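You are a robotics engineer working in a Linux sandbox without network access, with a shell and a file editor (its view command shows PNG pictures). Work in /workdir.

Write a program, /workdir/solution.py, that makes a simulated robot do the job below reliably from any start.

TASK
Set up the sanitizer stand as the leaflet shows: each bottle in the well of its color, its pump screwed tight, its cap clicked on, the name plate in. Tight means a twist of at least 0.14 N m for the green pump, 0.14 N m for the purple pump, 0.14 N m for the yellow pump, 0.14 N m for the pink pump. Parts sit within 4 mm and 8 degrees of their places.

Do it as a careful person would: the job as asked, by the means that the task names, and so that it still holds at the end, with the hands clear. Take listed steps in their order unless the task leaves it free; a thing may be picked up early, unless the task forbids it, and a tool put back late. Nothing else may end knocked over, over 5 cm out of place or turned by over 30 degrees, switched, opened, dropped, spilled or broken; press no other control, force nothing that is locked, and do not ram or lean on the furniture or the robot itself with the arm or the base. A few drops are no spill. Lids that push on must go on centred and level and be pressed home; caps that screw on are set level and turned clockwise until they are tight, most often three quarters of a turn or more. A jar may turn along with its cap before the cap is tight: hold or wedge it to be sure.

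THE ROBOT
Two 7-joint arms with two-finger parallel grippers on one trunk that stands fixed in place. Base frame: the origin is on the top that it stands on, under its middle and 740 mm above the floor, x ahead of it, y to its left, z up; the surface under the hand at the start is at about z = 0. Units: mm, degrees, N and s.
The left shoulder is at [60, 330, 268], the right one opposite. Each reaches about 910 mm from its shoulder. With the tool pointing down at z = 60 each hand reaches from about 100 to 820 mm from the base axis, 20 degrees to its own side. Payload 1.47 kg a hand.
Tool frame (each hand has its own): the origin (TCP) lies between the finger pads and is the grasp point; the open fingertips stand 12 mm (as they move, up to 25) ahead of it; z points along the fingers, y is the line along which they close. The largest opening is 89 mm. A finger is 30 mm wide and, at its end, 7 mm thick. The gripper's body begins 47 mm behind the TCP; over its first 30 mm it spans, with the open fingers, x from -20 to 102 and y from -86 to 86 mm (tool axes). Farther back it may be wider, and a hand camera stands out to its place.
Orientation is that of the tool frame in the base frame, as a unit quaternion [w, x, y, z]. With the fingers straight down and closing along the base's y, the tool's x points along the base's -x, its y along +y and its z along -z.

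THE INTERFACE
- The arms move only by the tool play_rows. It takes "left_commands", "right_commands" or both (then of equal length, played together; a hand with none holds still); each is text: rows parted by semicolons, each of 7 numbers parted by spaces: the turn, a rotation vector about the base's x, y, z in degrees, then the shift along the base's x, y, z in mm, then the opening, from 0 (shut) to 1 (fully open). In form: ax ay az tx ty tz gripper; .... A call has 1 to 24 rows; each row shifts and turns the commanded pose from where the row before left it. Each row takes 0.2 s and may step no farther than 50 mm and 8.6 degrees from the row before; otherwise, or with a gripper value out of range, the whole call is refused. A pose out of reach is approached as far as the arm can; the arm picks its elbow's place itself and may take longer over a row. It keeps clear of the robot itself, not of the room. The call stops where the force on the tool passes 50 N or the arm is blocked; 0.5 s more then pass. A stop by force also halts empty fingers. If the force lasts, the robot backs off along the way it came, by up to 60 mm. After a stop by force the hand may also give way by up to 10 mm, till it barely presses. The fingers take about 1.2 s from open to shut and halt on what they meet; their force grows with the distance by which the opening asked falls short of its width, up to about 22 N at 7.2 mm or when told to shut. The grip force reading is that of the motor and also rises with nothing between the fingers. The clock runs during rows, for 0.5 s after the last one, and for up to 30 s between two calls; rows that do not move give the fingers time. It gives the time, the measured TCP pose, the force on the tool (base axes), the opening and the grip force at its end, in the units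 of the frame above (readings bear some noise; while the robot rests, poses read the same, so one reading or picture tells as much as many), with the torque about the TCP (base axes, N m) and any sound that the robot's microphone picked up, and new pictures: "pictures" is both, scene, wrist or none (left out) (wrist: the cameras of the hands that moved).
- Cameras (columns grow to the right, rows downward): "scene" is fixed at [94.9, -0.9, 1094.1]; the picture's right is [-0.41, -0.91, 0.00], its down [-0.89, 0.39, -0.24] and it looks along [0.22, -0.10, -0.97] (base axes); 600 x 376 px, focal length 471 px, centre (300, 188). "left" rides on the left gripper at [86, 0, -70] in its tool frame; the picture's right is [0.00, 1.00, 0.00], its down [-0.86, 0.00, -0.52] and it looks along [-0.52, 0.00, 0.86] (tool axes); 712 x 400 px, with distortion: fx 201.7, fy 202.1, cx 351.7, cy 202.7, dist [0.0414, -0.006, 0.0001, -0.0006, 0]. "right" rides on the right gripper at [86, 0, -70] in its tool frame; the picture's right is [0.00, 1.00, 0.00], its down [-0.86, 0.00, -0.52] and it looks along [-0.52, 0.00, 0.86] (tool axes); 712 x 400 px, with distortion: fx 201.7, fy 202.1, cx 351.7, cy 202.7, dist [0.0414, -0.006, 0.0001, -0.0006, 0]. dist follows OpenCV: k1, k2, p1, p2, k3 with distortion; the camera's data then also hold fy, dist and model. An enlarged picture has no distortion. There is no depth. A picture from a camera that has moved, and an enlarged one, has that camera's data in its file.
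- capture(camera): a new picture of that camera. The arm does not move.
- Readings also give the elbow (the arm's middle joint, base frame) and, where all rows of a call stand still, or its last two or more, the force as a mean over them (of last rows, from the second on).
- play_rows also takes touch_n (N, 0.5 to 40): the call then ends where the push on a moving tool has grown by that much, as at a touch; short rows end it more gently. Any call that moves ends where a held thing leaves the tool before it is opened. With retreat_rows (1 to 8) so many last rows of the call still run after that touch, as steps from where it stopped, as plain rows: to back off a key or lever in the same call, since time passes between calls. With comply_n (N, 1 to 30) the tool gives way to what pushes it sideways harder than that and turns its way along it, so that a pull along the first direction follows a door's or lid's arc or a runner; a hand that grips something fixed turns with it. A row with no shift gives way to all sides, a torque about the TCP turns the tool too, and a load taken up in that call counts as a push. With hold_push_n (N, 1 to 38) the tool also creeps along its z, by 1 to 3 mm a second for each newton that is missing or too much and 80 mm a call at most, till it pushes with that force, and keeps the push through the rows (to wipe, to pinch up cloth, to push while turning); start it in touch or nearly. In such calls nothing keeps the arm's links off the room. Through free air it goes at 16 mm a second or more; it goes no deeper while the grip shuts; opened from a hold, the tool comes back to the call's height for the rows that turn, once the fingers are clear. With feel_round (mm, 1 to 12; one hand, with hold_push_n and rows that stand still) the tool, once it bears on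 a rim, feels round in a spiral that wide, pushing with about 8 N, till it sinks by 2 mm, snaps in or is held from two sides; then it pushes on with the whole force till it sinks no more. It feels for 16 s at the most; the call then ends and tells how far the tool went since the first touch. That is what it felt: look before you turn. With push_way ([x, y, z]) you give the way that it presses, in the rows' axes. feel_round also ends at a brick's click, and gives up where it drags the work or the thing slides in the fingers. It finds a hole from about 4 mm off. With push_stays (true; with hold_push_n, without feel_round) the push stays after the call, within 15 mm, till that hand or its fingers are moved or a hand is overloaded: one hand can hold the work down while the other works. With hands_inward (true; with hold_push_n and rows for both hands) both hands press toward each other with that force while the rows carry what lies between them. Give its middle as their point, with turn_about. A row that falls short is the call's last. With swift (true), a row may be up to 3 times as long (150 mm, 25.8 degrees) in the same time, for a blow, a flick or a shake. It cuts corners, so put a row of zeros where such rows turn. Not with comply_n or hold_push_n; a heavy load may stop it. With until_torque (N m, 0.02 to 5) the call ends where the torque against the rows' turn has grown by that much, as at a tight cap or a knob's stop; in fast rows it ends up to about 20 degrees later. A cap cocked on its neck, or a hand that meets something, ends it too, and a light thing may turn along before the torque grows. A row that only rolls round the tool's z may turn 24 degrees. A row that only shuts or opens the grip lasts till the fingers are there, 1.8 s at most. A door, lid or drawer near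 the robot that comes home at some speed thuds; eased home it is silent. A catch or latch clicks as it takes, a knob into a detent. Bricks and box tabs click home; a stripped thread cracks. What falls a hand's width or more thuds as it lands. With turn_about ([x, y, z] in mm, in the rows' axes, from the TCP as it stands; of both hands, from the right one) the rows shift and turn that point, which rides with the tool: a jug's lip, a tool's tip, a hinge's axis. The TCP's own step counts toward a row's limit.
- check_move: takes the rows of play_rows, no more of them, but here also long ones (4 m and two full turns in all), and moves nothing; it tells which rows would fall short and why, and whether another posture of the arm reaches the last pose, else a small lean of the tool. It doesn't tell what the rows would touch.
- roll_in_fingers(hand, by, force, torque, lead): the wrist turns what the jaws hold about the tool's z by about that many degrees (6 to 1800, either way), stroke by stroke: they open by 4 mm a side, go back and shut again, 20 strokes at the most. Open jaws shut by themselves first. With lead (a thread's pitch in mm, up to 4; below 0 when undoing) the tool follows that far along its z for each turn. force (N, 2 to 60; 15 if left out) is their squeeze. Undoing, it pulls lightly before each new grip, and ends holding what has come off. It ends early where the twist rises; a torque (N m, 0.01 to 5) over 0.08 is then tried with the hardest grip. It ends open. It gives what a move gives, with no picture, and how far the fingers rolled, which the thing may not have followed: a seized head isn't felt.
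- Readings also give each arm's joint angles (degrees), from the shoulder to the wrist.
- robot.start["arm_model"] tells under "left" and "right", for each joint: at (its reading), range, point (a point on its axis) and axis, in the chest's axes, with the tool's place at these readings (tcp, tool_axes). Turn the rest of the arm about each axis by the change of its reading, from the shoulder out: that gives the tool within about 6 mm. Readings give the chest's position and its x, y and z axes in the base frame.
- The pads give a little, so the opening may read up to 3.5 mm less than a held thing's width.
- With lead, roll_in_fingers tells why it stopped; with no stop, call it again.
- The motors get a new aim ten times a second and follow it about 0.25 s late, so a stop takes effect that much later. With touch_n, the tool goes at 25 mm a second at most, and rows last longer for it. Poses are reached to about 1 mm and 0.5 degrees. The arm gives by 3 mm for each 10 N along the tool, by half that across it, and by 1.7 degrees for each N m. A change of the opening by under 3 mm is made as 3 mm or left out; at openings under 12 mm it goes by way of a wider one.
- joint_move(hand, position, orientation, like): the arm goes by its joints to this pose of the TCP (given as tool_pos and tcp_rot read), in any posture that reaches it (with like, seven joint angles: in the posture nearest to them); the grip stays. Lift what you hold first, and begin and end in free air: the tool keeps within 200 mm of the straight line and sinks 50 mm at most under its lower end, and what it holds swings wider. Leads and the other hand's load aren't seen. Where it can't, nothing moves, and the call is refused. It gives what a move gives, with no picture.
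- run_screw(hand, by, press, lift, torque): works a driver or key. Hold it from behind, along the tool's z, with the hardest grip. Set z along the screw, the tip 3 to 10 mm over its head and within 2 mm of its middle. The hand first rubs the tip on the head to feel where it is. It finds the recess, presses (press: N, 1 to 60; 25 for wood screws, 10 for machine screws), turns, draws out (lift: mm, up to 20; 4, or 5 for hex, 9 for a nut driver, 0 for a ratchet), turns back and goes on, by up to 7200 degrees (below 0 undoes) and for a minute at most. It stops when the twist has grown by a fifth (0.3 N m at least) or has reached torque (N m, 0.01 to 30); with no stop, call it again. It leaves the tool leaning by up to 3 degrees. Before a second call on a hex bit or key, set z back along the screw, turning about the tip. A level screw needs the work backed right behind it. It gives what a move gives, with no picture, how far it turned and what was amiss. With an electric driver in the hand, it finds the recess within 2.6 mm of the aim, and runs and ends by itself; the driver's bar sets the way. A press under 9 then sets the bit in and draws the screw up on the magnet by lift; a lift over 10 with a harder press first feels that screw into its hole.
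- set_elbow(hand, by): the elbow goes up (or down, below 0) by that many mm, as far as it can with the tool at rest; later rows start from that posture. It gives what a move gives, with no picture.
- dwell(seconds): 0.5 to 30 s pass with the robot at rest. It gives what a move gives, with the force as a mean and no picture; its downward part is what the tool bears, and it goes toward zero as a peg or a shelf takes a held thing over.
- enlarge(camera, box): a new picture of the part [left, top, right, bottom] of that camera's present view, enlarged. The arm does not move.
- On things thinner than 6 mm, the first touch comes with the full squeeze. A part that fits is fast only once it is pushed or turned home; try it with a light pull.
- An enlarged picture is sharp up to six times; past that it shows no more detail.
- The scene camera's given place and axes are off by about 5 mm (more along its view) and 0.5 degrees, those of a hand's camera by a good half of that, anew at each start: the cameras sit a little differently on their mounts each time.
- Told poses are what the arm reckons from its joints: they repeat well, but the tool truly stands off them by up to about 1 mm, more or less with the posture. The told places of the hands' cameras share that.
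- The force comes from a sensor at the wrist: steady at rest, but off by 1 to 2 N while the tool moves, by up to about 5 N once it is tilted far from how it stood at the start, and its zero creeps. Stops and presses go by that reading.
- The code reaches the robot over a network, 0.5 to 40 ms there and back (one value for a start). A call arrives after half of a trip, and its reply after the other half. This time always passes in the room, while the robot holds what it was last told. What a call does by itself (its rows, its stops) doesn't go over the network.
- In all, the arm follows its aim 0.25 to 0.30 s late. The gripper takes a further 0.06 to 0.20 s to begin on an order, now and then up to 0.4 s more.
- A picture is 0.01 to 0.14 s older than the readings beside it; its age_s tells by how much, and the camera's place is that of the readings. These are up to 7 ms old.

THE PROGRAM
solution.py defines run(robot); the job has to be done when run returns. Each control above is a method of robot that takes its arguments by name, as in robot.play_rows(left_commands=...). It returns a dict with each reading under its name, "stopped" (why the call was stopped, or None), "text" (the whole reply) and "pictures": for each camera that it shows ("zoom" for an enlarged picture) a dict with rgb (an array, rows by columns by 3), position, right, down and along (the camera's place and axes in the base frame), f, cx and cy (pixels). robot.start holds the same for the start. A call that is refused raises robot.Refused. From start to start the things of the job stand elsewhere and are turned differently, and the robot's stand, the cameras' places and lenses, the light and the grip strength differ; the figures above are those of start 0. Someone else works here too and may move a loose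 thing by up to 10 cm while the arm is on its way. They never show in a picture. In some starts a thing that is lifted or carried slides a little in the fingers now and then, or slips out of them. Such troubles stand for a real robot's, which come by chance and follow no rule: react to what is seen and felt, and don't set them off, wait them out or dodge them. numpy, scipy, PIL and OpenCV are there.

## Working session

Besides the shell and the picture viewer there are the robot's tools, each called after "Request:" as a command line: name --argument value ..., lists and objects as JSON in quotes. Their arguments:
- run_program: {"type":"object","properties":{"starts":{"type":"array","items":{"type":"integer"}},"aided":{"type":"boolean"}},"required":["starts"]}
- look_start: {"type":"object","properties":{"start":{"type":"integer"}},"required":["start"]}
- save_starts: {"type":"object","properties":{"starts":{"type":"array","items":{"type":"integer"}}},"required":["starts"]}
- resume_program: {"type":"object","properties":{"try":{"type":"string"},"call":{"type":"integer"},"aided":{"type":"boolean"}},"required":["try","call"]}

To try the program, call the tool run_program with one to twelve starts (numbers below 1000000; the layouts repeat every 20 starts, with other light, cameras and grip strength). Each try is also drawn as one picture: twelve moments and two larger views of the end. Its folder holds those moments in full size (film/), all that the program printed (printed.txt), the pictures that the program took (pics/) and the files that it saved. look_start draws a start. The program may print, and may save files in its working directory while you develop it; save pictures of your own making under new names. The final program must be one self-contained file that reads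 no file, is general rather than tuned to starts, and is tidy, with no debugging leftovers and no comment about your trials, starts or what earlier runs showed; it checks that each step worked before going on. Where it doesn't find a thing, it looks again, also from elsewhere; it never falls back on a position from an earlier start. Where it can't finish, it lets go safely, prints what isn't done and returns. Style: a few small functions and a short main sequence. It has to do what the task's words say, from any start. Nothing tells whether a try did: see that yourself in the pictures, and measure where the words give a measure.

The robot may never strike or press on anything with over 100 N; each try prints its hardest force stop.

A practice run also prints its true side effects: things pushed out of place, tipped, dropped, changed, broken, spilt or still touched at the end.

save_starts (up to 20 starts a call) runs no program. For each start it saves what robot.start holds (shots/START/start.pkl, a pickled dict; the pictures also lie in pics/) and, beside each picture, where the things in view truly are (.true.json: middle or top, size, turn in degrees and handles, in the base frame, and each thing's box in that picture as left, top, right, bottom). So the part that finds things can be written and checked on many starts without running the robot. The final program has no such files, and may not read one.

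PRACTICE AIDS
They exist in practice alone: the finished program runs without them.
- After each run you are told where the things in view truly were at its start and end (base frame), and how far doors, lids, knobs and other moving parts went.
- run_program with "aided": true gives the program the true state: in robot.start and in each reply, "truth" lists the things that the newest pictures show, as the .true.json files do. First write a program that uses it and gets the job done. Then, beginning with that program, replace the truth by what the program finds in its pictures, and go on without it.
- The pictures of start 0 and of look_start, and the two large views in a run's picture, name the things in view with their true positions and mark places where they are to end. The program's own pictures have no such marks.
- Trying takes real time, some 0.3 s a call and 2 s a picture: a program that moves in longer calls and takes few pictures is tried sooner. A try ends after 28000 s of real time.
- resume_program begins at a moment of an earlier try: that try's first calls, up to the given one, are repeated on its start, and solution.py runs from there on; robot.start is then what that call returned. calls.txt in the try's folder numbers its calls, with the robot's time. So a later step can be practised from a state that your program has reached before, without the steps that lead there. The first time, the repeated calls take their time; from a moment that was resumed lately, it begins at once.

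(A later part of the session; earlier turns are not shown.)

```bash
cd /workdir && cat dev.py && cat src/a_geometry.py src/b_shapes.py src/c_arm.py
```

```text
import glob,os
def source(parts=None):
    fs=sorted(glob.glob('/workdir/src/*.py'))
    return ''.join(open(f).read() for f in fs if parts is None or os.path.basename(f)[0] in parts)
if __name__=='__main__':
    import sys
    s=source(None if sys.argv[1]=='all' else sys.argv[1])+''.join(open(f).read() for f in sys.argv[2:])
    open('/workdir/solution.py','w').write(s)
"""Sets up the sanitizer stand: bottles into their wells, then pumps, dust caps and the name plate.

The hand cameras locate each thing by fitting a model of its shape to their pictures. Grasps and
arm moves are planned against these models, and each step is checked by touch and by sight.
Lengths are in mm, angles in degrees; a pose is a 4 x 4 matrix in the base frame.
"""
import itertools
from collections import namedtuple
from functools import lru_cache

import cv2
import numpy as np
from numpy.linalg import inv, norm
from scipy import ndimage
from scipy.spatial.transform import Rotation

# ---------------------------------------------------------------- geometry

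X, Y, Z = np.eye(3)


def unit(v):
    return v / np.maximum(norm(v, axis=-1, keepdims=True), 1e-9)


def shift(by):
    pose = np.eye(4)
    pose[:3, 3] = by
    return pose


def spin(rotation_vector):
    pose = np.eye(4)
    pose[:3, :3] = cv2.Rodrigues(np.radians(rotation_vector))[0]
    return pose


def frame(at, z, x=(1, 0.01, 0.02)):
    """The pose at a point with a given z axis, and its x axis as near to x as can be."""
    z = unit(np.asarray(z, float))
    y = unit(np.cross(z, x))
    pose = shift(at)
    pose[:3, :3] = np.column_stack([np.cross(y, z), y, z])
    return pose


def heading(azimuth, elevation=0.0):
    a, e = np.radians([azimuth, elevation])
    return np.array([np.cos(a) * np.cos(e), np.sin(a) * np.cos(e), np.sin(e)])


def placed(pose, points):
    """Points carried by a pose, or by each of many poses."""
    return np.asarray(points) @ np.swapaxes(pose[..., :3, :3], -1, -2) + pose[..., None, :3, 3]


def placed_balls(pose, balls):
    centres = placed(pose, balls[:, :3])
    return np.concatenate([centres, np.broadcast_to(balls[:, 3:], centres.shape[:-1] + (1,))], -1)


def difference(a, b):
    """The turn and the shift, in base axes, that lead from pose a to pose b."""
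    turn = Rotation.from_matrix(b[..., :3, :3] @ np.swapaxes(a[..., :3, :3], -1, -2))
    return np.concatenate([turn.as_rotvec(degrees=True), b[..., :3, 3] - a[..., :3, 3]], -1)


def moved(pose, change):
    """A pose turned about its own origin and shifted: the converse of difference."""
    result = spin(change[:3]) @ pose
    result[:3, 3] = pose[:3, 3] + change[3:]
    return result


def angle(a, b):
    return np.degrees(np.arccos(np.clip(np.sum(unit(a) * unit(b), -1), -1, 1)))


def rod(a, b, radius):
    """Balls (x, y, z, radius) that fill a round rod."""
    count = int(np.ceil(norm(np.subtract(a, b)) / max(radius, 6))) + 1
    return np.column_stack([np.linspace(a, b, count), np.full(count, radius)])


def ring(z, radius, flat_x=0.0, flat_y=0.0):
    """A level circle, or a rectangle with round corners."""
    ways = np.array([heading(a) for a in np.arange(5.625, 360, 11.25)])
    return ways * radius + np.sign(ways) * [flat_x, flat_y, 0] + z * Z


WAYS = np.array([heading(a, e) for a in range(0, 360, 15) for e in (-45, 0, 45)] + [Z, -Z])
WAYS = WAYS.astype(np.float32)


class Piece:
    """A convex solid. Its tint tells how its outline shows in a picture, if it is to be fitted."""

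    def __init__(self, corners, tint=None, faces=WAYS):
        self.corners, self.tint, self.faces = np.vstack(corners).astype(float), tint, faces
        self.low, self.high = self.corners.min(0), self.corners.max(0)
        self.reach = (self.corners @ WAYS.T).max(0).astype(np.float32)
        self.face_reach = (self.corners @ faces.T).max(0)

    def distance(self, points):
        return (WAYS @ points.astype(np.float32).T - self.reach[:, None]).max(0)

    def entry(self, eye, points, margin=0.0):
        """At what share of the way from the eye to each point the sight line enters, or inf."""
        rate = self.faces @ (points - eye).T + 1e-9
        share = (self.face_reach + margin - self.faces @ eye)[:, None] / rate
        enter = np.where(rate < 0, share, 0).max(0)
        return np.where(enter < np.where(rate > 0, share, np.inf).min(0), enter, np.inf)


def block(x, y, z, tint=None):
    return Piece(list(itertools.product(x, y, z)), tint, np.array([X, Y, Z, -X, -Y, -Z]))


def drum(bottom, top, radius, tint=None):
    return Piece([ring(bottom, radius), ring(top, radius)], tint, np.vstack([WAYS[1:-2:3], Z, -Z]))


# ---------------------------------------------------------------- the things

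COLOURS = ("green", "purple", "yellow", "pink")
WELLS = dict(zip(COLOURS, (-96.0, -32.0, 32.0, 96.0)))
DECK, WELL_TOP, WELL_HALF = 16.0, 42.0, 27.4
SLOT_Y, SLOT_TOP = -51.0, 26.0
BOTTLE_TOP, CAP_TOP, PLATE_TOP = 106.0, 36.0, 40.0
TUBE_END, COLLAR_HALF, PUMP_TOP = -85.0, 9.0, 38.0


@lru_cache(maxsize=None)
def shape(kind, colour):
    """The pieces of a thing in its own frame. A pump's origin is its collar, all others' the foot."""
    if kind == "bottle":
        return [Piece([ring(2, 4.5, 17, 17), ring(79.7, 4.5, 17, 17), ring(88, 11, 7, 7), ring(91, 12)], colour),
                drum(91, BOTTLE_TOP - 1, 10.7, colour)]
    if kind == "pump":
        return [drum(-COLLAR_HALF, COLLAR_HALF, 16, colour), drum(COLLAR_HALF, 18, 12.3, "white"),
                drum(18, 27, 4.2), drum(27, PUMP_TOP, 7.5, "white"),
                drum(-21, -COLLAR_HALF, 5.5), drum(TUBE_END, -21, 0.1, "line")]
    if kind == "cap":
        return [drum(0, CAP_TOP - 1, 15.1, colour)]
    if kind == "plate":
        return [block((-60, 60), (-2, 2), (0, PLATE_TOP), colour)]
    if kind == "stand":
        wells = [block((x - WELL_HALF, x + WELL_HALF), (-WELL_HALF, WELL_HALF), (DECK, WELL_TOP), tint)
                 for tint, x in WELLS.items()]
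        return wells + [block((-130, 130), (-62, 40), (0, DECK)),
                        block((-65, 65), (SLOT_Y - 6.5, SLOT_Y + 6.5), (DECK, SLOT_TOP))]
    if kind == "tray":
        return ([block((-135, 135), (-160, 160), (0, 4), "grey")]
                + [block((s * 131, s * 135), (-160, 160), (0, 10), "grey") for s in (-1, 1)]
                + [block((-135, 135), (s * 156, s * 160), (0, 10), "grey") for s in (-1, 1)])
    if kind == "rack":
        return (shape("tray", None) + [block((-122, 122), (12, 52), (83, 88), "white")]
                + [block((s * 116, s * 122), (12, 52), (4, 83)) for s in (-1, 1)])
    if kind == "leaflet":
        return [block((-210, 210), (0, 326), (-400, 0))]
    if kind == "fingers":
        pad = np.vstack([ring(y, 2, 13, 18) for y in (44.4, 51.2)])[:, [0, 2, 1]] + [0.7, 0, -9.2]
        return [Piece([pad * [1, side, 1]], "dark") for side in (-1, 1)]
    if kind == "wall":
        return [block((-2000, 2000), (-2000, 2000), (-500, 0))]
    return [drum(0, 75, 48), block((-112, 75), (-28, 28), (75, 116))] + [
        Piece([ring(0, 66) + [60, y, 0], ring(12, 66) + [60, y, 0]]) for y in (-330, 330)]


BALLS = {"bottle": rod(22 * Z, 84 * Z, 22), "cap": rod(15 * Z, 21 * Z, 15),
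         "pump": np.vstack([rod(-83 * Z, -12 * Z, 2), rod(0 * Z, 0 * Z, 15), rod(18 * Z, 31 * Z, 7)]),
         "plate": np.vstack([rod((-58, 0, z), (58, 0, z), 2) for z in (2, 38)])}


class Thing:
    def __init__(self, kind, colour=None, pose=np.eye(4)):
        self.kind, self.colour, self.pieces = kind, colour, shape(kind, colour)
        low, high = np.transpose([(piece.low, piece.high) for piece in self.pieces], (1, 0, 2))
        self.low, self.high = low.min(0), high.max(0)
        self.own_bounds = np.column_stack([(low + high) / 2, norm(high - low, axis=1) / 2])
        self.place(pose)

    def place(self, pose):
        self.pose, self.inverse, self.bounds = pose, inv(pose), placed_balls(pose, self.own_bounds)

    def __str__(self):
        return f"{self.colour} {self.kind}" if self.colour else self.kind

    def at(self, pose):
        return Thing(self.kind, self.colour, pose)


def clearance(things, balls, enough=40.0):
    """For each set of balls, the least distance to any of the things."""
    flat = balls.reshape(-1, 4)
    reach = flat[:, 3] + enough
    for thing in things:
        local = placed(thing.inverse, flat[:, :3])
        rows = np.flatnonzero(box_distance(thing, local) < reach)
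        for piece in thing.pieces if len(rows) else ():
            near = rows[box_distance(piece, local[rows]) < reach[rows]]
            reach[near] = np.minimum(reach[near], piece.distance(local[near]))
    return (reach - flat[:, 3]).reshape(balls.shape[:-1]).min(-1)


def box_distance(solid, points):
    x, y, z = np.maximum(solid.low - points, points - solid.high).T
    return np.maximum(np.maximum(x, y), z)


def ball_gap(a, b):
    """The least distance between two sets of balls."""
    p, q = a[..., :3], b[..., :3]
    square = (p ** 2).sum(-1)[..., None] + (q ** 2).sum(-1)[..., None, :] - 2 * p @ np.swapaxes(q, -1, -2)
    return (np.sqrt(np.abs(square)) - a[..., 3:] - b[..., None, :, 3]).min((-1, -2))


# ---------------------------------------------------------------- the robot's shape and joints

OPEN = 88.8
CAMERA = frame((86, 0, -70), (-0.517, 0, 0.856), Y)
MAST = rod((0, 0, 110), (-200, 0, 900), 26)
# The links of the right arm, stretched upward: (joint, from, to, radius), from the shoulder.
LINKS = [(0, (0, 0, -230), (0, 0, 0), 48), (0, (0, 0, 0), (0, 90, 0), 52),
         (1, (0, 95, 0), (0, 95, 115), 46), (1, (0, 95, 115), (0, 0, 115), 48),
         (1, (0, 0, 115), (0, 0, 210), 50), (2, (0, 0, 210), (52, 0, 293), 50),
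         (3, (52, 0, 293), (52, -90, 293), 48), (3, (52, -90, 293), (-25, -85, 370), 44),
         (3, (-25, -85, 370), (-25, 0, 370), 46), (3, (-25, 0, 370), (-25, 0, 500), 46),
         (4, (-25, 0, 490), (-25, -60, 560), 40), (4, (-25, -60, 560), (-25, -55, 635), 42),
         (5, (-25, -55, 635), (-25, 40, 635), 44), (5, (-25, 40, 635), (-101, 0, 635), 44),
         (5, (-101, 0, 635), (-101, 0, 715), 43)]


def fingertip(gap):
    """How far the fingertips stand ahead of the TCP: they swing on links of 55 mm."""
    return np.sqrt(55 ** 2 - (gap / 2 - 8.5) ** 2) - 29.7


@lru_cache(maxsize=None)
def hand_balls(gap):
    tip, y = fingertip(gap), gap / 2
    knuckle = (0, y + 42 - 0.08 * gap, tip - 72 - 0.1 * gap)
    half = [rod((x, y + 3.5, tip - 3.5), (x, y + 3.5, tip - 36), 3.5) for x in (-12, 12)]
    half += [rod((-6, y + 3.5, tip - 3.5), (6, y + 3.5, tip - 3.5), 3.5),
             rod((0, y + 7, tip - 14), (0, y + 7, tip - 38), 7),
             rod((-8, y + 11, tip - 46), (8, y + 11, tip - 46), 7),
             rod((0, y + 17, tip - 54), knuckle, 8), rod(knuckle, (0, 45, -85), 8),
             rod((0, 0, -85), (0, 27, -85), 27), rod((0, 0, -125), (0, 16, -125), 36),
             rod((-44, 10, -92), (-44, 10, -110), 14), rod((0, 42, -165), (0, 42, -165), 12)]
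    half += [rod((x, 5, -57), (x, 42, -57), 10) for x in (-11, 11)]
    half = np.vstack(half)
    return np.vstack([half, half * [1, -1, 1, 1], rod((40, 0, -122), (80, 0, -92), 8),
                      rod((93, 0, -81), (93, 0, -81), 20)])


class Arm:
    """One arm: its kinematics, its last readings and what it holds."""

    def __init__(self, name, start):
        model = start["arm_model"][name]
        self.name, self.side = name, 1 if name == "left" else -1
        self.zero, self.limits = np.array(model["at"]), np.array(model["range"]).T
        self.axes = unit(np.array(model["axis"]))
        self.points = np.array(model["point"]) + start["chest position"]
        self.flange = frame(np.add(model["tcp"], start["chest position"]),
                            model["tool_axes"][2], model["tool_axes"][0])
        upright, mirror = self.links(np.zeros((1, 7)))[0], [1, -self.side, 1, 1]
        self.link_balls = [(joint, placed_balls(inv(upright[joint]) @ shift(self.points[0]),
                                                rod(a, b, radius) * mirror))
                           for joint, a, b, radius in LINKS]
        self.held, self.hold = None, None
        self.gains, self.mount = grey_gains(start["pictures"][name]["rgb"]), np.eye(4)
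        self.read(start)

    def read(self, reply):
        self.pose = shift(reply[self.name + "_tool_pos"])
        self.pose[:3, :3] = Rotation.from_quat(np.roll(reply[self.name + "_tcp_rot"], -1)).as_matrix()
        self.joints = np.array(reply[self.name + "_joint angles"])
        self.gap = reply[self.name + "_finger_gap"]
        self.force = np.array(reply[self.name + "_ft_force"])

    def links(self, joints):
        """For each posture, how each link has moved since the start."""
        turn = np.radians(joints - self.zero)[..., None, None]
        cross = np.cross(np.eye(3), self.axes[:, None])
        steps = np.tile(np.eye(4), (len(joints), 7, 1, 1))
        steps[..., :3, :3] += np.sin(turn) * cross + (1 - np.cos(turn)) * (cross @ cross)
        steps[..., :3, 3] = self.points - np.einsum("njab,jb->nja", steps[..., :3, :3], self.points)
        for joint in range(1, 7):
            steps[:, joint] = steps[:, joint - 1] @ steps[:, joint]
        return steps

    def jacobian(self, joints):
        """Tool poses, their turn and shift (in 5 mm) for a degree of each joint, and the same
        for the elbow's height."""
        links = self.links(joints)
        tool = links[:, 6] @ self.flange
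        axes = np.einsum("njab,jb->nja", links[..., :3, :3], self.axes)
        points = np.einsum("njab,jb->nja", links[..., :3, :3], self.points) + links[..., :3, 3]
        sweep = np.radians(np.cross(axes, tool[:, None, :3, 3] - points)) / 5
        rise = np.radians(np.cross(axes, points[:, 3:4] - points))[..., 2] * (np.arange(7) < 3)
        return tool, np.swapaxes(np.concatenate([axes, sweep], -1), 1, 2), points[:, 3, 2], rise

    def follow(self, joints, poses):
        """The postures in which rows bring the tool to the poses, and how freely it can move on."""
        for _ in range(2):
            tool, jacobian, _, _ = self.jacobian(joints)
            error = difference(tool, poses) / [1, 1, 1, 5, 5, 5]
            joints = joints + np.clip(least_motion(jacobian, error), -40, 40)
        to_limit = np.minimum(joints - self.limits[0], self.limits[1] - joints).min(1)
        stiffness = np.trace(inv(jacobian @ np.swapaxes(jacobian, 1, 2) + 1e-6 * np.eye(6)), 0, 1, 2)
        ease = np.minimum(to_limit - 7, 150 / np.sqrt(stiffness) - 18)
        return joints, np.where(norm(error, axis=1) < 6, ease, -1)

    def lift_elbow(self, joints, rise, steps=10):
        """The postures that raising the elbow passes, and whether it ends where it should."""
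        tool, _, height, _ = self.jacobian(joints)
        goal, passed, sure = height + rise, [], np.ones(len(joints), bool)
        for _ in range(steps):
            now, jacobian, height, slope = self.jacobian(joints)
            slope = slope - least_motion(jacobian, np.einsum("nij,nj->ni", jacobian, slope))
            steep = norm(slope, axis=1)
            sure &= steep > 0.15
            joints = (joints + unit(slope) * np.clip((goal - height) / (steep + 1e-6), -8, 8)[:, None]
                      + least_motion(jacobian, difference(now, tool) / [1, 1, 1, 5, 5, 5]))
            passed.append(joints)
        return passed, (rise == 0) | sure & (np.abs(goal - height) < 2)

    def balls(self, joints, loaded=True):
        """For each posture, the balls of the upper arm, of the forearm and of the hand with its load."""
        links = self.links(joints)
        upper, fore = (np.concatenate([placed_balls(links[:, joint], balls)
                                       for joint, balls in self.link_balls if joint in part], 1)
                       for part in ((0, 1), (2, 3, 4, 5)))
        hand = hand_balls(round(self.gap))
        if self.held and loaded:
            hand = np.vstack([hand, placed_balls(self.hold, BALLS[self.held.kind])])
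        return upper, fore, placed_balls(links[:, 6] @ self.flange, hand)

    def coordinates(self, poses):
        """Poses as distance, azimuth and height from the shoulder, the tool's lean and its roll."""
        x, y, z = (poses[:, :3, 3] - self.points[0]).T
        lean = unit(np.cross(-Z, poses[:, :3, 2])) * angle(-Z, poses[:, :3, 2])[:, None]
        side = Rotation.from_rotvec(-lean, degrees=True).apply(poses[:, :3, 0].copy())
        return np.column_stack([np.hypot(x, y), np.degrees(np.arctan2(y, x)), z, lean[:, :2],
                                np.degrees(np.arctan2(side[:, 1], side[:, 0]))])

    def poses(self, coordinates):
        """The converse of coordinates."""
        distance, azimuth, z, lean_x, lean_y, roll = coordinates.T
        turn = (Rotation.from_rotvec(np.column_stack([lean_x, lean_y, 0 * z]), degrees=True)
                * Rotation.from_rotvec(roll[:, None] * Z, degrees=True))
        poses, azimuth = np.tile(np.eye(4), (len(z), 1, 1)), np.radians(azimuth)
        poses[:, :3, :3] = turn.as_matrix() * [1, -1, -1]
        poses[:, :3, 3] = np.column_stack([distance * np.cos(azimuth), distance * np.sin(azimuth), z])
        return shift(self.points[0]) @ poses


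def least_motion(jacobian, change):
    square = jacobian @ np.swapaxes(jacobian, 1, 2) + 1e-4 * np.eye(6)
    return (np.linalg.solve(square, change[..., None]) * jacobian).sum(1)
```

```bash
cd /workdir && cat src/d_vision.py src/d_world.py
```

```text
# ---------------------------------------------------------------- pictures and fitting

# Middle and half width of the hue, and the saturation, once a picture is balanced to grey.
TINTS = {"green": (130, 50, 0.3), "purple": (262, 30, 0.36), "yellow": (54, 11.5, 0.56),
         "pink": (330, 32, 0.3), "teal": (195, 45, 0.18), "wood": (45, 22, 0.24)}
Edges = namedtuple("Edges", "points normals offsets weights")
MOUNT = (0.3, 0.3, 0.3, 0.3, 0.3, 0.3)
FREE, UPRIGHT, LEVEL = (30, 30, 30, 30, 30, 30), (0, 0, 30, 30, 30, 1), (0, 0, 30, 30, 30, 0)


def grey_gains(rgb):
    """The channel gains that make the gripper's shell, and all that looks like it, grey."""
    pixels = cv2.blur(rgb.astype(np.float32), (5, 5))[::4, ::4]
    grey = unit(np.median(pixels[-4:, 70:108], axis=(0, 1)))
    pixels = unit(pixels[(pixels.min(2) > 50) & (pixels.max(2) < 250)])
    for _ in range(5):
        grey = np.average(pixels, 0, np.exp(-(norm(pixels - grey, axis=1) / 0.035) ** 2) + 1e-9)
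    return grey.max() / grey


def tint_of(rgb, tint):
    """How well each pixel matches a tint, from 0 to 1."""
    hue, saturation, value = cv2.split(cv2.cvtColor(rgb.astype(np.float32), cv2.COLOR_RGB2HSV))
    if tint == "dark":
        return np.clip(2.5 * (1 - value / (value.max(1, keepdims=True) + 1)), 0, 1)
    if tint == "grey":
        return np.clip(1.5 - saturation / 0.13, 0, 1)
    middle, width, full = TINTS[tint]
    off = np.abs((hue - middle + 180) % 360 - 180) / width
    full = full * np.where(value > 250, 0.6, 1 + 12 / (value + 1))
    return np.clip(saturation / full, 0, 1) * np.clip(3 - 2.5 * off, 0, 1)


class Picture:
    """A hand camera's picture, balanced and free of distortion."""

    def __init__(self, data, arm, arms):
        self.lens = np.array([[data["f"], 0, data["cx"]], [0, data.get("fy", data["f"]), data["cy"]], [0, 0, 1]])
        self.rgb = np.clip(data["rgb"] * arm.gains, 0, 255).astype(np.uint8)
        if data.get("dist") is not None:
            self.rgb = cv2.remap(self.rgb, *cv2.initUndistortRectifyMap(
                self.lens, np.array(data["dist"]), None, self.lens, self.rgb.shape[1::-1], cv2.CV_32FC1),
                cv2.INTER_CUBIC)
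        self.arm, self.tool = arm, arm.pose
        self.locate()
        self.patches = {}
        balls = np.vstack([MAST] + [b[0] for a in arms for b in a.balls(a.joints[None], loaded=False)])
        self.free = self.beside(balls) & (ndimage.minimum_filter(self.rgb.max(2), 5) > 0)

    def locate(self):
        self.pose = self.tool @ self.arm.mount @ CAMERA
        self.eye = self.pose[:3, 3]

    def beside(self, balls):
        """The pixels that none of the balls covers."""
        height, width = self.rgb.shape[:2]
        far = norm(balls[:, :3] - self.eye, axis=1)
        balls, far = balls[far > balls[:, 3] + 25], far[far > balls[:, 3] + 25]
        rays = self.rays(np.stack(np.meshgrid(np.arange(2, width + 2, 4), np.arange(2, height + 2, 4)), -1))
        cones = (balls[:, :3] - self.eye).T / np.sqrt(far ** 2 - (balls[:, 3] + 2) ** 2)
        free = (rays.astype(np.float32) @ cones.astype(np.float32)).max(-1) < 1
        return np.kron(free, np.ones((4, 4), bool))[:height, :width]

    def rays(self, pixels):
        return unit(np.insert(pixels, 2, 1, axis=-1) @ (self.pose[:3, :3] @ inv(self.lens)).T)

    def project(self, points):
        seen = (points - self.eye) @ self.pose[:3, :3] @ self.lens.T
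        return np.where(seen[..., 2:] > 5, seen[..., :2] / np.maximum(seen[..., 2:], 5), -1e4).astype(np.float32)

    def sample(self, image, points):
        """The image's values at a two-dimensional array of points; zero beyond its rim."""
        return cv2.remap(image.astype(np.uint8, copy=False), self.project(points), None, cv2.INTER_LINEAR)

    def shows(self, points):
        return self.sample(self.free.view(np.uint8), points) > 0

    def frames(self, corners):
        """Whether a solid lies in front of the camera and at least partly within the picture."""
        pixels = self.project(corners)
        return pixels.min() > -5e3 and (pixels.max(0) > 0).all() and (pixels.min(0) < self.free.shape[::-1]).all()

    def unexplained(self, tint, things):
        """The patches of a tint that none of the things accounts for, and the pixels that they do."""
        if tint not in self.patches:
            self.patches[tint] = (tint_of(cv2.blur(self.rgb, (3, 3)), tint) > 0.6) & self.free
        known = np.zeros(self.free.shape, np.uint8)
        for thing in things:
            for piece in (piece for piece in thing.pieces if piece.tint == tint):
                corners = placed(thing.pose, piece.corners)
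                if self.frames(corners):
                    cv2.fillConvexPoly(known, cv2.convexHull(self.project(corners)).astype(np.int32), 1)
        known = cv2.dilate(known, np.ones((9, 9))) > 0
        patches = (self.patches[tint] & ~known).astype(np.uint8)
        outlines = cv2.findContours(patches, cv2.RETR_EXTERNAL, cv2.CHAIN_APPROX_SIMPLE)[0]
        return [cv2.convexHull(line) for line in outlines if cv2.contourArea(line) > 40], known

    def outline(self, corners):
        """Points along the outline of a convex solid, and the ways out of it across the sight lines."""
        hull = corners[cv2.convexHull(self.project(corners), returnPoints=False)[:, 0]]
        sides = np.roll(hull, -1, 0) - hull
        marks = np.concatenate([[0], np.cumsum(norm(np.cross(sides, unit(hull - self.eye)), axis=1))])
        count = int(3 * np.sqrt(marks[-1])) + 1
        share, side = np.modf(np.interp((np.arange(count) + 0.5) / count * marks[-1], marks, range(len(marks))))
        side = side.astype(int) % len(hull)
        points = hull[side] + share[:, None] * sides[side]
        return points, unit(np.cross(sides[side], points - self.eye))

    def edges(self, points, normals, tint, reach):
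        """How far along each normal the outline really lies, and how much to trust that."""
        steps = np.linspace(-1.3, 1.3, 41) * reach
        rgb = self.sample(self.rgb, points[:, None] + normals[:, None] * steps[:, None]).astype(np.float32)
        pixel = norm(points[0] - self.eye) / self.lens[0, 0]
        blur = max(1, 0.7 * pixel / (steps[1] - steps[0]))
        if tint == "line":
            smooth, gap = ndimage.gaussian_filter1d(rgb, blur, 1), int(3.5 / (steps[1] - steps[0])) + 1
            wide = np.pad(smooth, ((0, 0), (gap, gap), (0, 0)), "edge")
            both = ((smooth - wide[:, :-2 * gap]) * (smooth - wide[:, 2 * gap:])).sum(2)
            score = clear = np.sqrt(np.maximum(both, 0)) / 30
        else:
            shade = unit(rgb + 20) if tint in COLOURS else rgb
            score = clear = norm(ndimage.gaussian_filter1d(shade, blur, 1, 1), axis=2) * blur / 10
            if tint != "white":
                clear = -ndimage.gaussian_filter1d(tint_of(rgb, tint), 2 * blur, 1, 1) * 8 * blur
                score = score * np.clip(clear, 0, 0.7)
        best = (score * (1 - 0.3 * (steps / reach) ** 2))[:, 3:-3].argmax(1) + 3
        found = clear[np.arange(len(best)), best] > 0.45
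        return Edges(points, normals, steps[best], found / np.hypot(0.6, pixel))


def hidden(eye, points, things, tint=None, own=None):
    """Which points lie behind a piece of the things, or in line with a piece of the same tint."""
    covered, far = np.zeros(len(points), bool), norm(points - eye, axis=1)
    pieces = [(thing, piece) for thing in things for piece in thing.pieces]
    bounds = np.concatenate([thing.bounds for thing in things])
    centres, radii = bounds[:, :3] - eye, bounds[:, 3]
    near = ((points - eye) / far[:, None] @ centres.T) ** 2 > (centres ** 2).sum(1) - radii ** 2
    for i in np.flatnonzero(near.any(0) & (radii < 1000)):
        thing, piece = pieces[i]
        if piece is not own:
            limit = np.inf if piece.tint == tint and tint in TINTS else 1 - 5 / far
            covered |= piece.entry(placed(thing.inverse, eye)[0], placed(thing.inverse, points), 0.7) < limit
    return covered


def measure(thing, pictures, others, reach):
    """The edges that the pictures show near the thing's outline."""
    found = [Edges(np.zeros((0, 3)), np.zeros((0, 3)), np.zeros(0), np.zeros(0))]
    for picture, piece in itertools.product(pictures, thing.pieces):
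        corners = placed(thing.pose, piece.corners)
        if piece.tint and picture.frames(corners):
            points, normals = picture.outline(corners)
            seen = picture.shows(points[:, None] + normals[:, None] * [[-2], [2]]).all(1)
            if seen.any():
                seen[seen] = ~hidden(picture.eye, points[seen], [thing, *others], piece.tint, piece)
            if seen.any():
                found.append(picture.edges(points[seen], normals[seen], piece.tint, reach))
    return Edges(*map(np.concatenate, zip(*found)))


def leverage(edges, pose):
    """How far each edge moves for a turn about, and a shift along, each axis of a pose."""
    moments = np.radians(np.cross(edges.points - pose[:3, 3], edges.normals))
    return np.hstack([moments @ pose[:3, :3], edges.normals @ pose[:3, :3]])


def adjust(slopes, offsets, weights, back, freedom, reach):
    """The change that explains the offsets best, with outliers ignored and a pull toward back."""
    change, stiffness = np.zeros(len(back)), (np.array(freedom) + 1e-4) ** -2
    for scale in reach * np.array([1, 0.5, 0.3, 0.2, 0.2, 0.2]):
        trusted = slopes.T * (weights / (1 + ((offsets - slopes @ change) / scale) ** 2)) ** 2 / 10
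        change = np.linalg.solve(trusted @ slopes + np.diag(stiffness), trusted @ offsets + back * stiffness)
    return change


def fit(thing, pictures, others, freedom, reaches=(12, 6, 3.5)):
    """Moves a model onto its outlines, as freely as is given for each turn and shift. Returns it,
    the share of its outline that is borne out, and how many points of that were in view."""
    first = thing.pose
    for reach in reaches:
        edges = measure(thing, pictures, others, reach)
        slopes = leverage(edges, shift(thing.pose[:3, 3]))
        change = adjust(slopes, *edges[2:], difference(thing.pose, first), freedom, reach)
        thing = thing.at(moved(thing.pose, change))
    near = (edges.weights > 0) * np.exp(-((edges.offsets - slopes @ change) * edges.weights / 2) ** 2)
    return thing, near.sum() / (len(near) + 3), len(near)


def mount_by_fingers(picture):
    """How far a camera sits off its place on the hand, from where it sees the open fingers."""
    picture.free[:] = True
    fingers = fit(Thing("fingers", pose=picture.tool), [picture], [], (0, 0, 0, 9, 9, 9), (9, 6, 4, 3, 2))[0]
    return inv(fingers.pose) @ picture.tool


def calibrate(arms, things, pictures, others):
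    """Corrects how the cameras sit, so that all pictures agree on where the things stand."""
    count, first = len(arms) + len(things), [arm.mount for arm in arms]
    for reach in (5, 3):
        rows = []
        for (i, thing), picture in itertools.product(enumerate(things, len(arms)), pictures):
            edges = measure(thing, [picture], [other for other in others if other is not thing], reach)
            slopes = np.zeros((len(edges.points), count, 6))
            slopes[:, i] = leverage(edges, shift(thing.pose[:3, 3]))
            slopes[:, arms.index(picture.arm)] = -leverage(edges, picture.tool)
            rows.append((slopes.reshape(-1, 6 * count), *edges[2:]))
        back = np.zeros((count, 6))
        back[:len(arms)] = [difference(arm.mount, mount) for arm, mount in zip(arms, first)]
        changes = adjust(*map(np.concatenate, zip(*rows)), back.ravel(),
                         MOUNT * len(arms) + LEVEL * len(things), reach).reshape(-1, 6)
        for arm, change in zip(arms, changes):
            arm.mount = moved(arm.mount, change)
        for thing, change in zip(things, changes[len(arms):]):
            thing.place(moved(thing.pose, change))
        for picture in pictures:
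            picture.locate()


# ---------------------------------------------------------------- what stands where

CELL = 4.0
BENCH = np.stack(np.meshgrid(np.arange(0, 900, CELL), np.arange(-1100, 1100, CELL), 0, indexing="ij"), -1)[:, :, 0]
PARTS = [*itertools.product(("bottle", "pump", "cap"), COLOURS), ("plate", "teal")]


def bare_wood(pictures):
    """A map of the bench: for each cell, the share of the pictures that show wood there."""
    seen = np.array([picture.shows(BENCH) for picture in pictures])
    wood = seen * [tint_of(picture.sample(picture.rgb, BENCH), "wood") for picture in pictures]
    return (wood.sum(0) / np.maximum(seen.sum(0), 1)).astype(np.float32)


def footprint(wood, half_x, half_y, yaws, allowed=True, open_back=False):
    """The pose of the rectangle that stands out best from the wood."""
    span = np.arange(-60, 61) * CELL
    cells, found = np.stack(np.meshgrid(span, span, 0, indexing="ij"), -1)[:, :, 0], []
    for yaw in yaws:
        x, y, _ = np.moveaxis(cells @ spin(yaw * Z)[:3, :3], -1, 0)
        outside = np.maximum(np.abs(x) - half_x, np.abs(y) - half_y)
        pattern = outside * np.exp(-(outside / 7) ** 2) * ((y < 0) | (not open_back))
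        match = cv2.filter2D(wood, -1, pattern) * allowed
        found.append((match.max(), yaw, match.argmax()))
    _, yaw, cell = max(found)
    return shift(BENCH.reshape(-1, 3)[cell]) @ spin(yaw * Z)


def best_fit(fits):
    return max(fits, key=lambda result: result[1])


class World:
    """All that has been seen: the room, the stand and the loose parts."""

    def __init__(self):
        self.room = [Thing("wall"), Thing("robot")]
        self.parts, self.trays = {}, []
        self.low = self.high = self.stand = self.leaflet = None

    def obstacles(self, *but):
        return [thing for thing in self.room + list(self.parts.values()) if thing not in but]

    def find_walls(self, pictures):
        """The bench stands in a corner, with walls along its right and its far edge."""
        wood = ndimage.binary_opening((bare_wood(pictures) > 0.7) & (BENCH[..., 0] > 100), np.ones((9, 9)))
        self.low, self.high = BENCH[wood].min(0) * Y, BENCH[wood].max(0) + 200 * Z
        self.room += [Thing("wall", pose=frame(self.low - 5, Y)), Thing("wall", pose=frame(self.high - 20, -X, Y))]

    def find_furniture(self, pictures):
        wood = bare_wood(pictures)
        foot = placed(footprint(wood, 210, 40, [-90], BENCH[..., 0] > self.high[0] - 250, True), -40 * Y)[0]
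        self.leaflet = Thing("leaflet", pose=frame(foot, heading(180, 36), -Y))
        deck = footprint(wood, 130, 51, range(0, 180, 3))
        self.stand = best_fit(fit(Thing("stand", pose=deck @ spin(yaw * Z) @ shift(11 * Y)), pictures, self.room, LEVEL)
                              for yaw in (0, 180))[0]
        for kind, side in (("rack", -1), ("tray", 1)):
            pose = footprint(wood, 135, 160, range(-120, -59, 2), side * (BENCH[..., 1] - deck[1, 3]) > 150)
            self.trays.append(fit(Thing(kind, pose=pose), pictures, self.room, LEVEL, (8, 5))[0])
        self.room += [self.leaflet, *self.trays, self.stand]

    def floor(self, point):
        """The height of the table or tray under a point."""
        return 4.0 * any(box_distance(tray, placed(inv(tray.pose), point * (X + Y) + Z))[0] < 0 for tray in self.trays)

    def sightings(self, tint, pictures):
        """The points at which unexplained patches of a tint meet, the likeliest first."""
        things, points, maps = self.obstacles(), [np.zeros((0, 3))], []
        for picture in pictures:
            patches, known = picture.unexplained(tint, things)
            votes = (known | ~picture.free).astype(np.uint8)
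            for patch in patches:
                moments = cv2.moments(patch)
                ray = picture.rays(np.array([moments["m10"], moments["m01"]]) / moments["m00"])
                line = picture.eye + np.outer(np.arange(4, 160, 4) - picture.eye[2], ray / min(ray[2], -0.01))
                printed = hidden(picture.eye, line[:1], [self.leaflet])[0]
                cv2.fillConvexPoly(votes, patch, 1 if printed else 2)
                points.append(line[(box_distance(self, line) < 0) & ~printed])
            maps.append(cv2.GaussianBlur(votes * 100, (0, 0), picture.lens[0, 0] / 100))
        points, found = np.vstack(points)[:30000], []
        if len(points):
            votes = sum((picture.sample(votes, points[None])[0] / 100 - 1) * picture.shows(points[None])[0]
                        * ~hidden(picture.eye, points, things) for picture, votes in zip(pictures, maps))
            while votes.max() > 1 and len(found) < 5:
                found.append(points[votes.argmax()])
                votes[norm(points - found[-1], axis=1) < 35] = 0
        return found

    def sharpest(self, point, pictures, own=None, count=6):
        """The pictures that show a point best, no two of them from one place."""
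        chosen, things = [], self.obstacles(own)
        for picture in sorted(pictures, key=lambda p: norm(p.eye - point) / p.lens[0, 0]):
            if (len(chosen) < count and picture.shows(point[None, None]).all()
                    and all(norm(picture.eye - other.eye) > 10 for other in chosen)
                    and not hidden(picture.eye, point[None], things)[0]):
                chosen.append(picture)
        return chosen

    def guesses(self, kind, point):
        """The poses from which to fit a part that was sighted at a point, and how freely."""
        foot = shift((*point[:2], self.floor(point)))
        if kind == "pump":
            axes = [heading(a, e) for a in range(0, 360, 45) for e in (5, -40, 50)] + [Z]
            return [(frame(point, axis), FREE) for axis in axes]
        yaws = {"bottle": (0, 30, 60), "cap": (0,), "plate": range(0, 180, 15)}[kind]
        return [(foot @ spin(yaw * Z), UPRIGHT) for yaw in yaws]

    def identify(self, kinds, colour, point, pictures):
        """The part that best explains a sighting, and how well."""
        things, pictures = self.obstacles(), self.sharpest(point, pictures)
        fits = [(None, 0, 0)]
        for kind in kinds if len(pictures) > 1 else ():
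            rough = [(fit(Thing(kind, colour, pose), pictures[:3], [], freedom, (14, 8)), freedom)
                     for pose, freedom in self.guesses(kind, point)]
            for (thing, _, _), freedom in sorted(rough, key=lambda result: -result[0][1])[:len(rough) // 8 + 1]:
                fits.append(fit(thing, pictures, things, freedom, (10, 6, 4, 3.5)))
        return best_fit(fits)

    def search(self, wanted, pictures):
        """Looks for the wanted parts among all that the known things do not account for."""
        for needed, colour in itertools.product((0.7, 0.5), (*COLOURS, "teal")):
            tried = []
            while kinds := [kind for kind, tint in wanted if tint == colour and (kind, tint) not in self.parts]:
                points = [p for p in self.sightings(colour, pictures) if all(norm(p - q) > 20 for q in tried)]
                if not points:
                    break
                tried.append(points[0])
                thing, quality, _ = self.identify(kinds, colour, points[0], pictures)
                if quality > needed:
                    self.parts[thing.kind, colour] = thing
```

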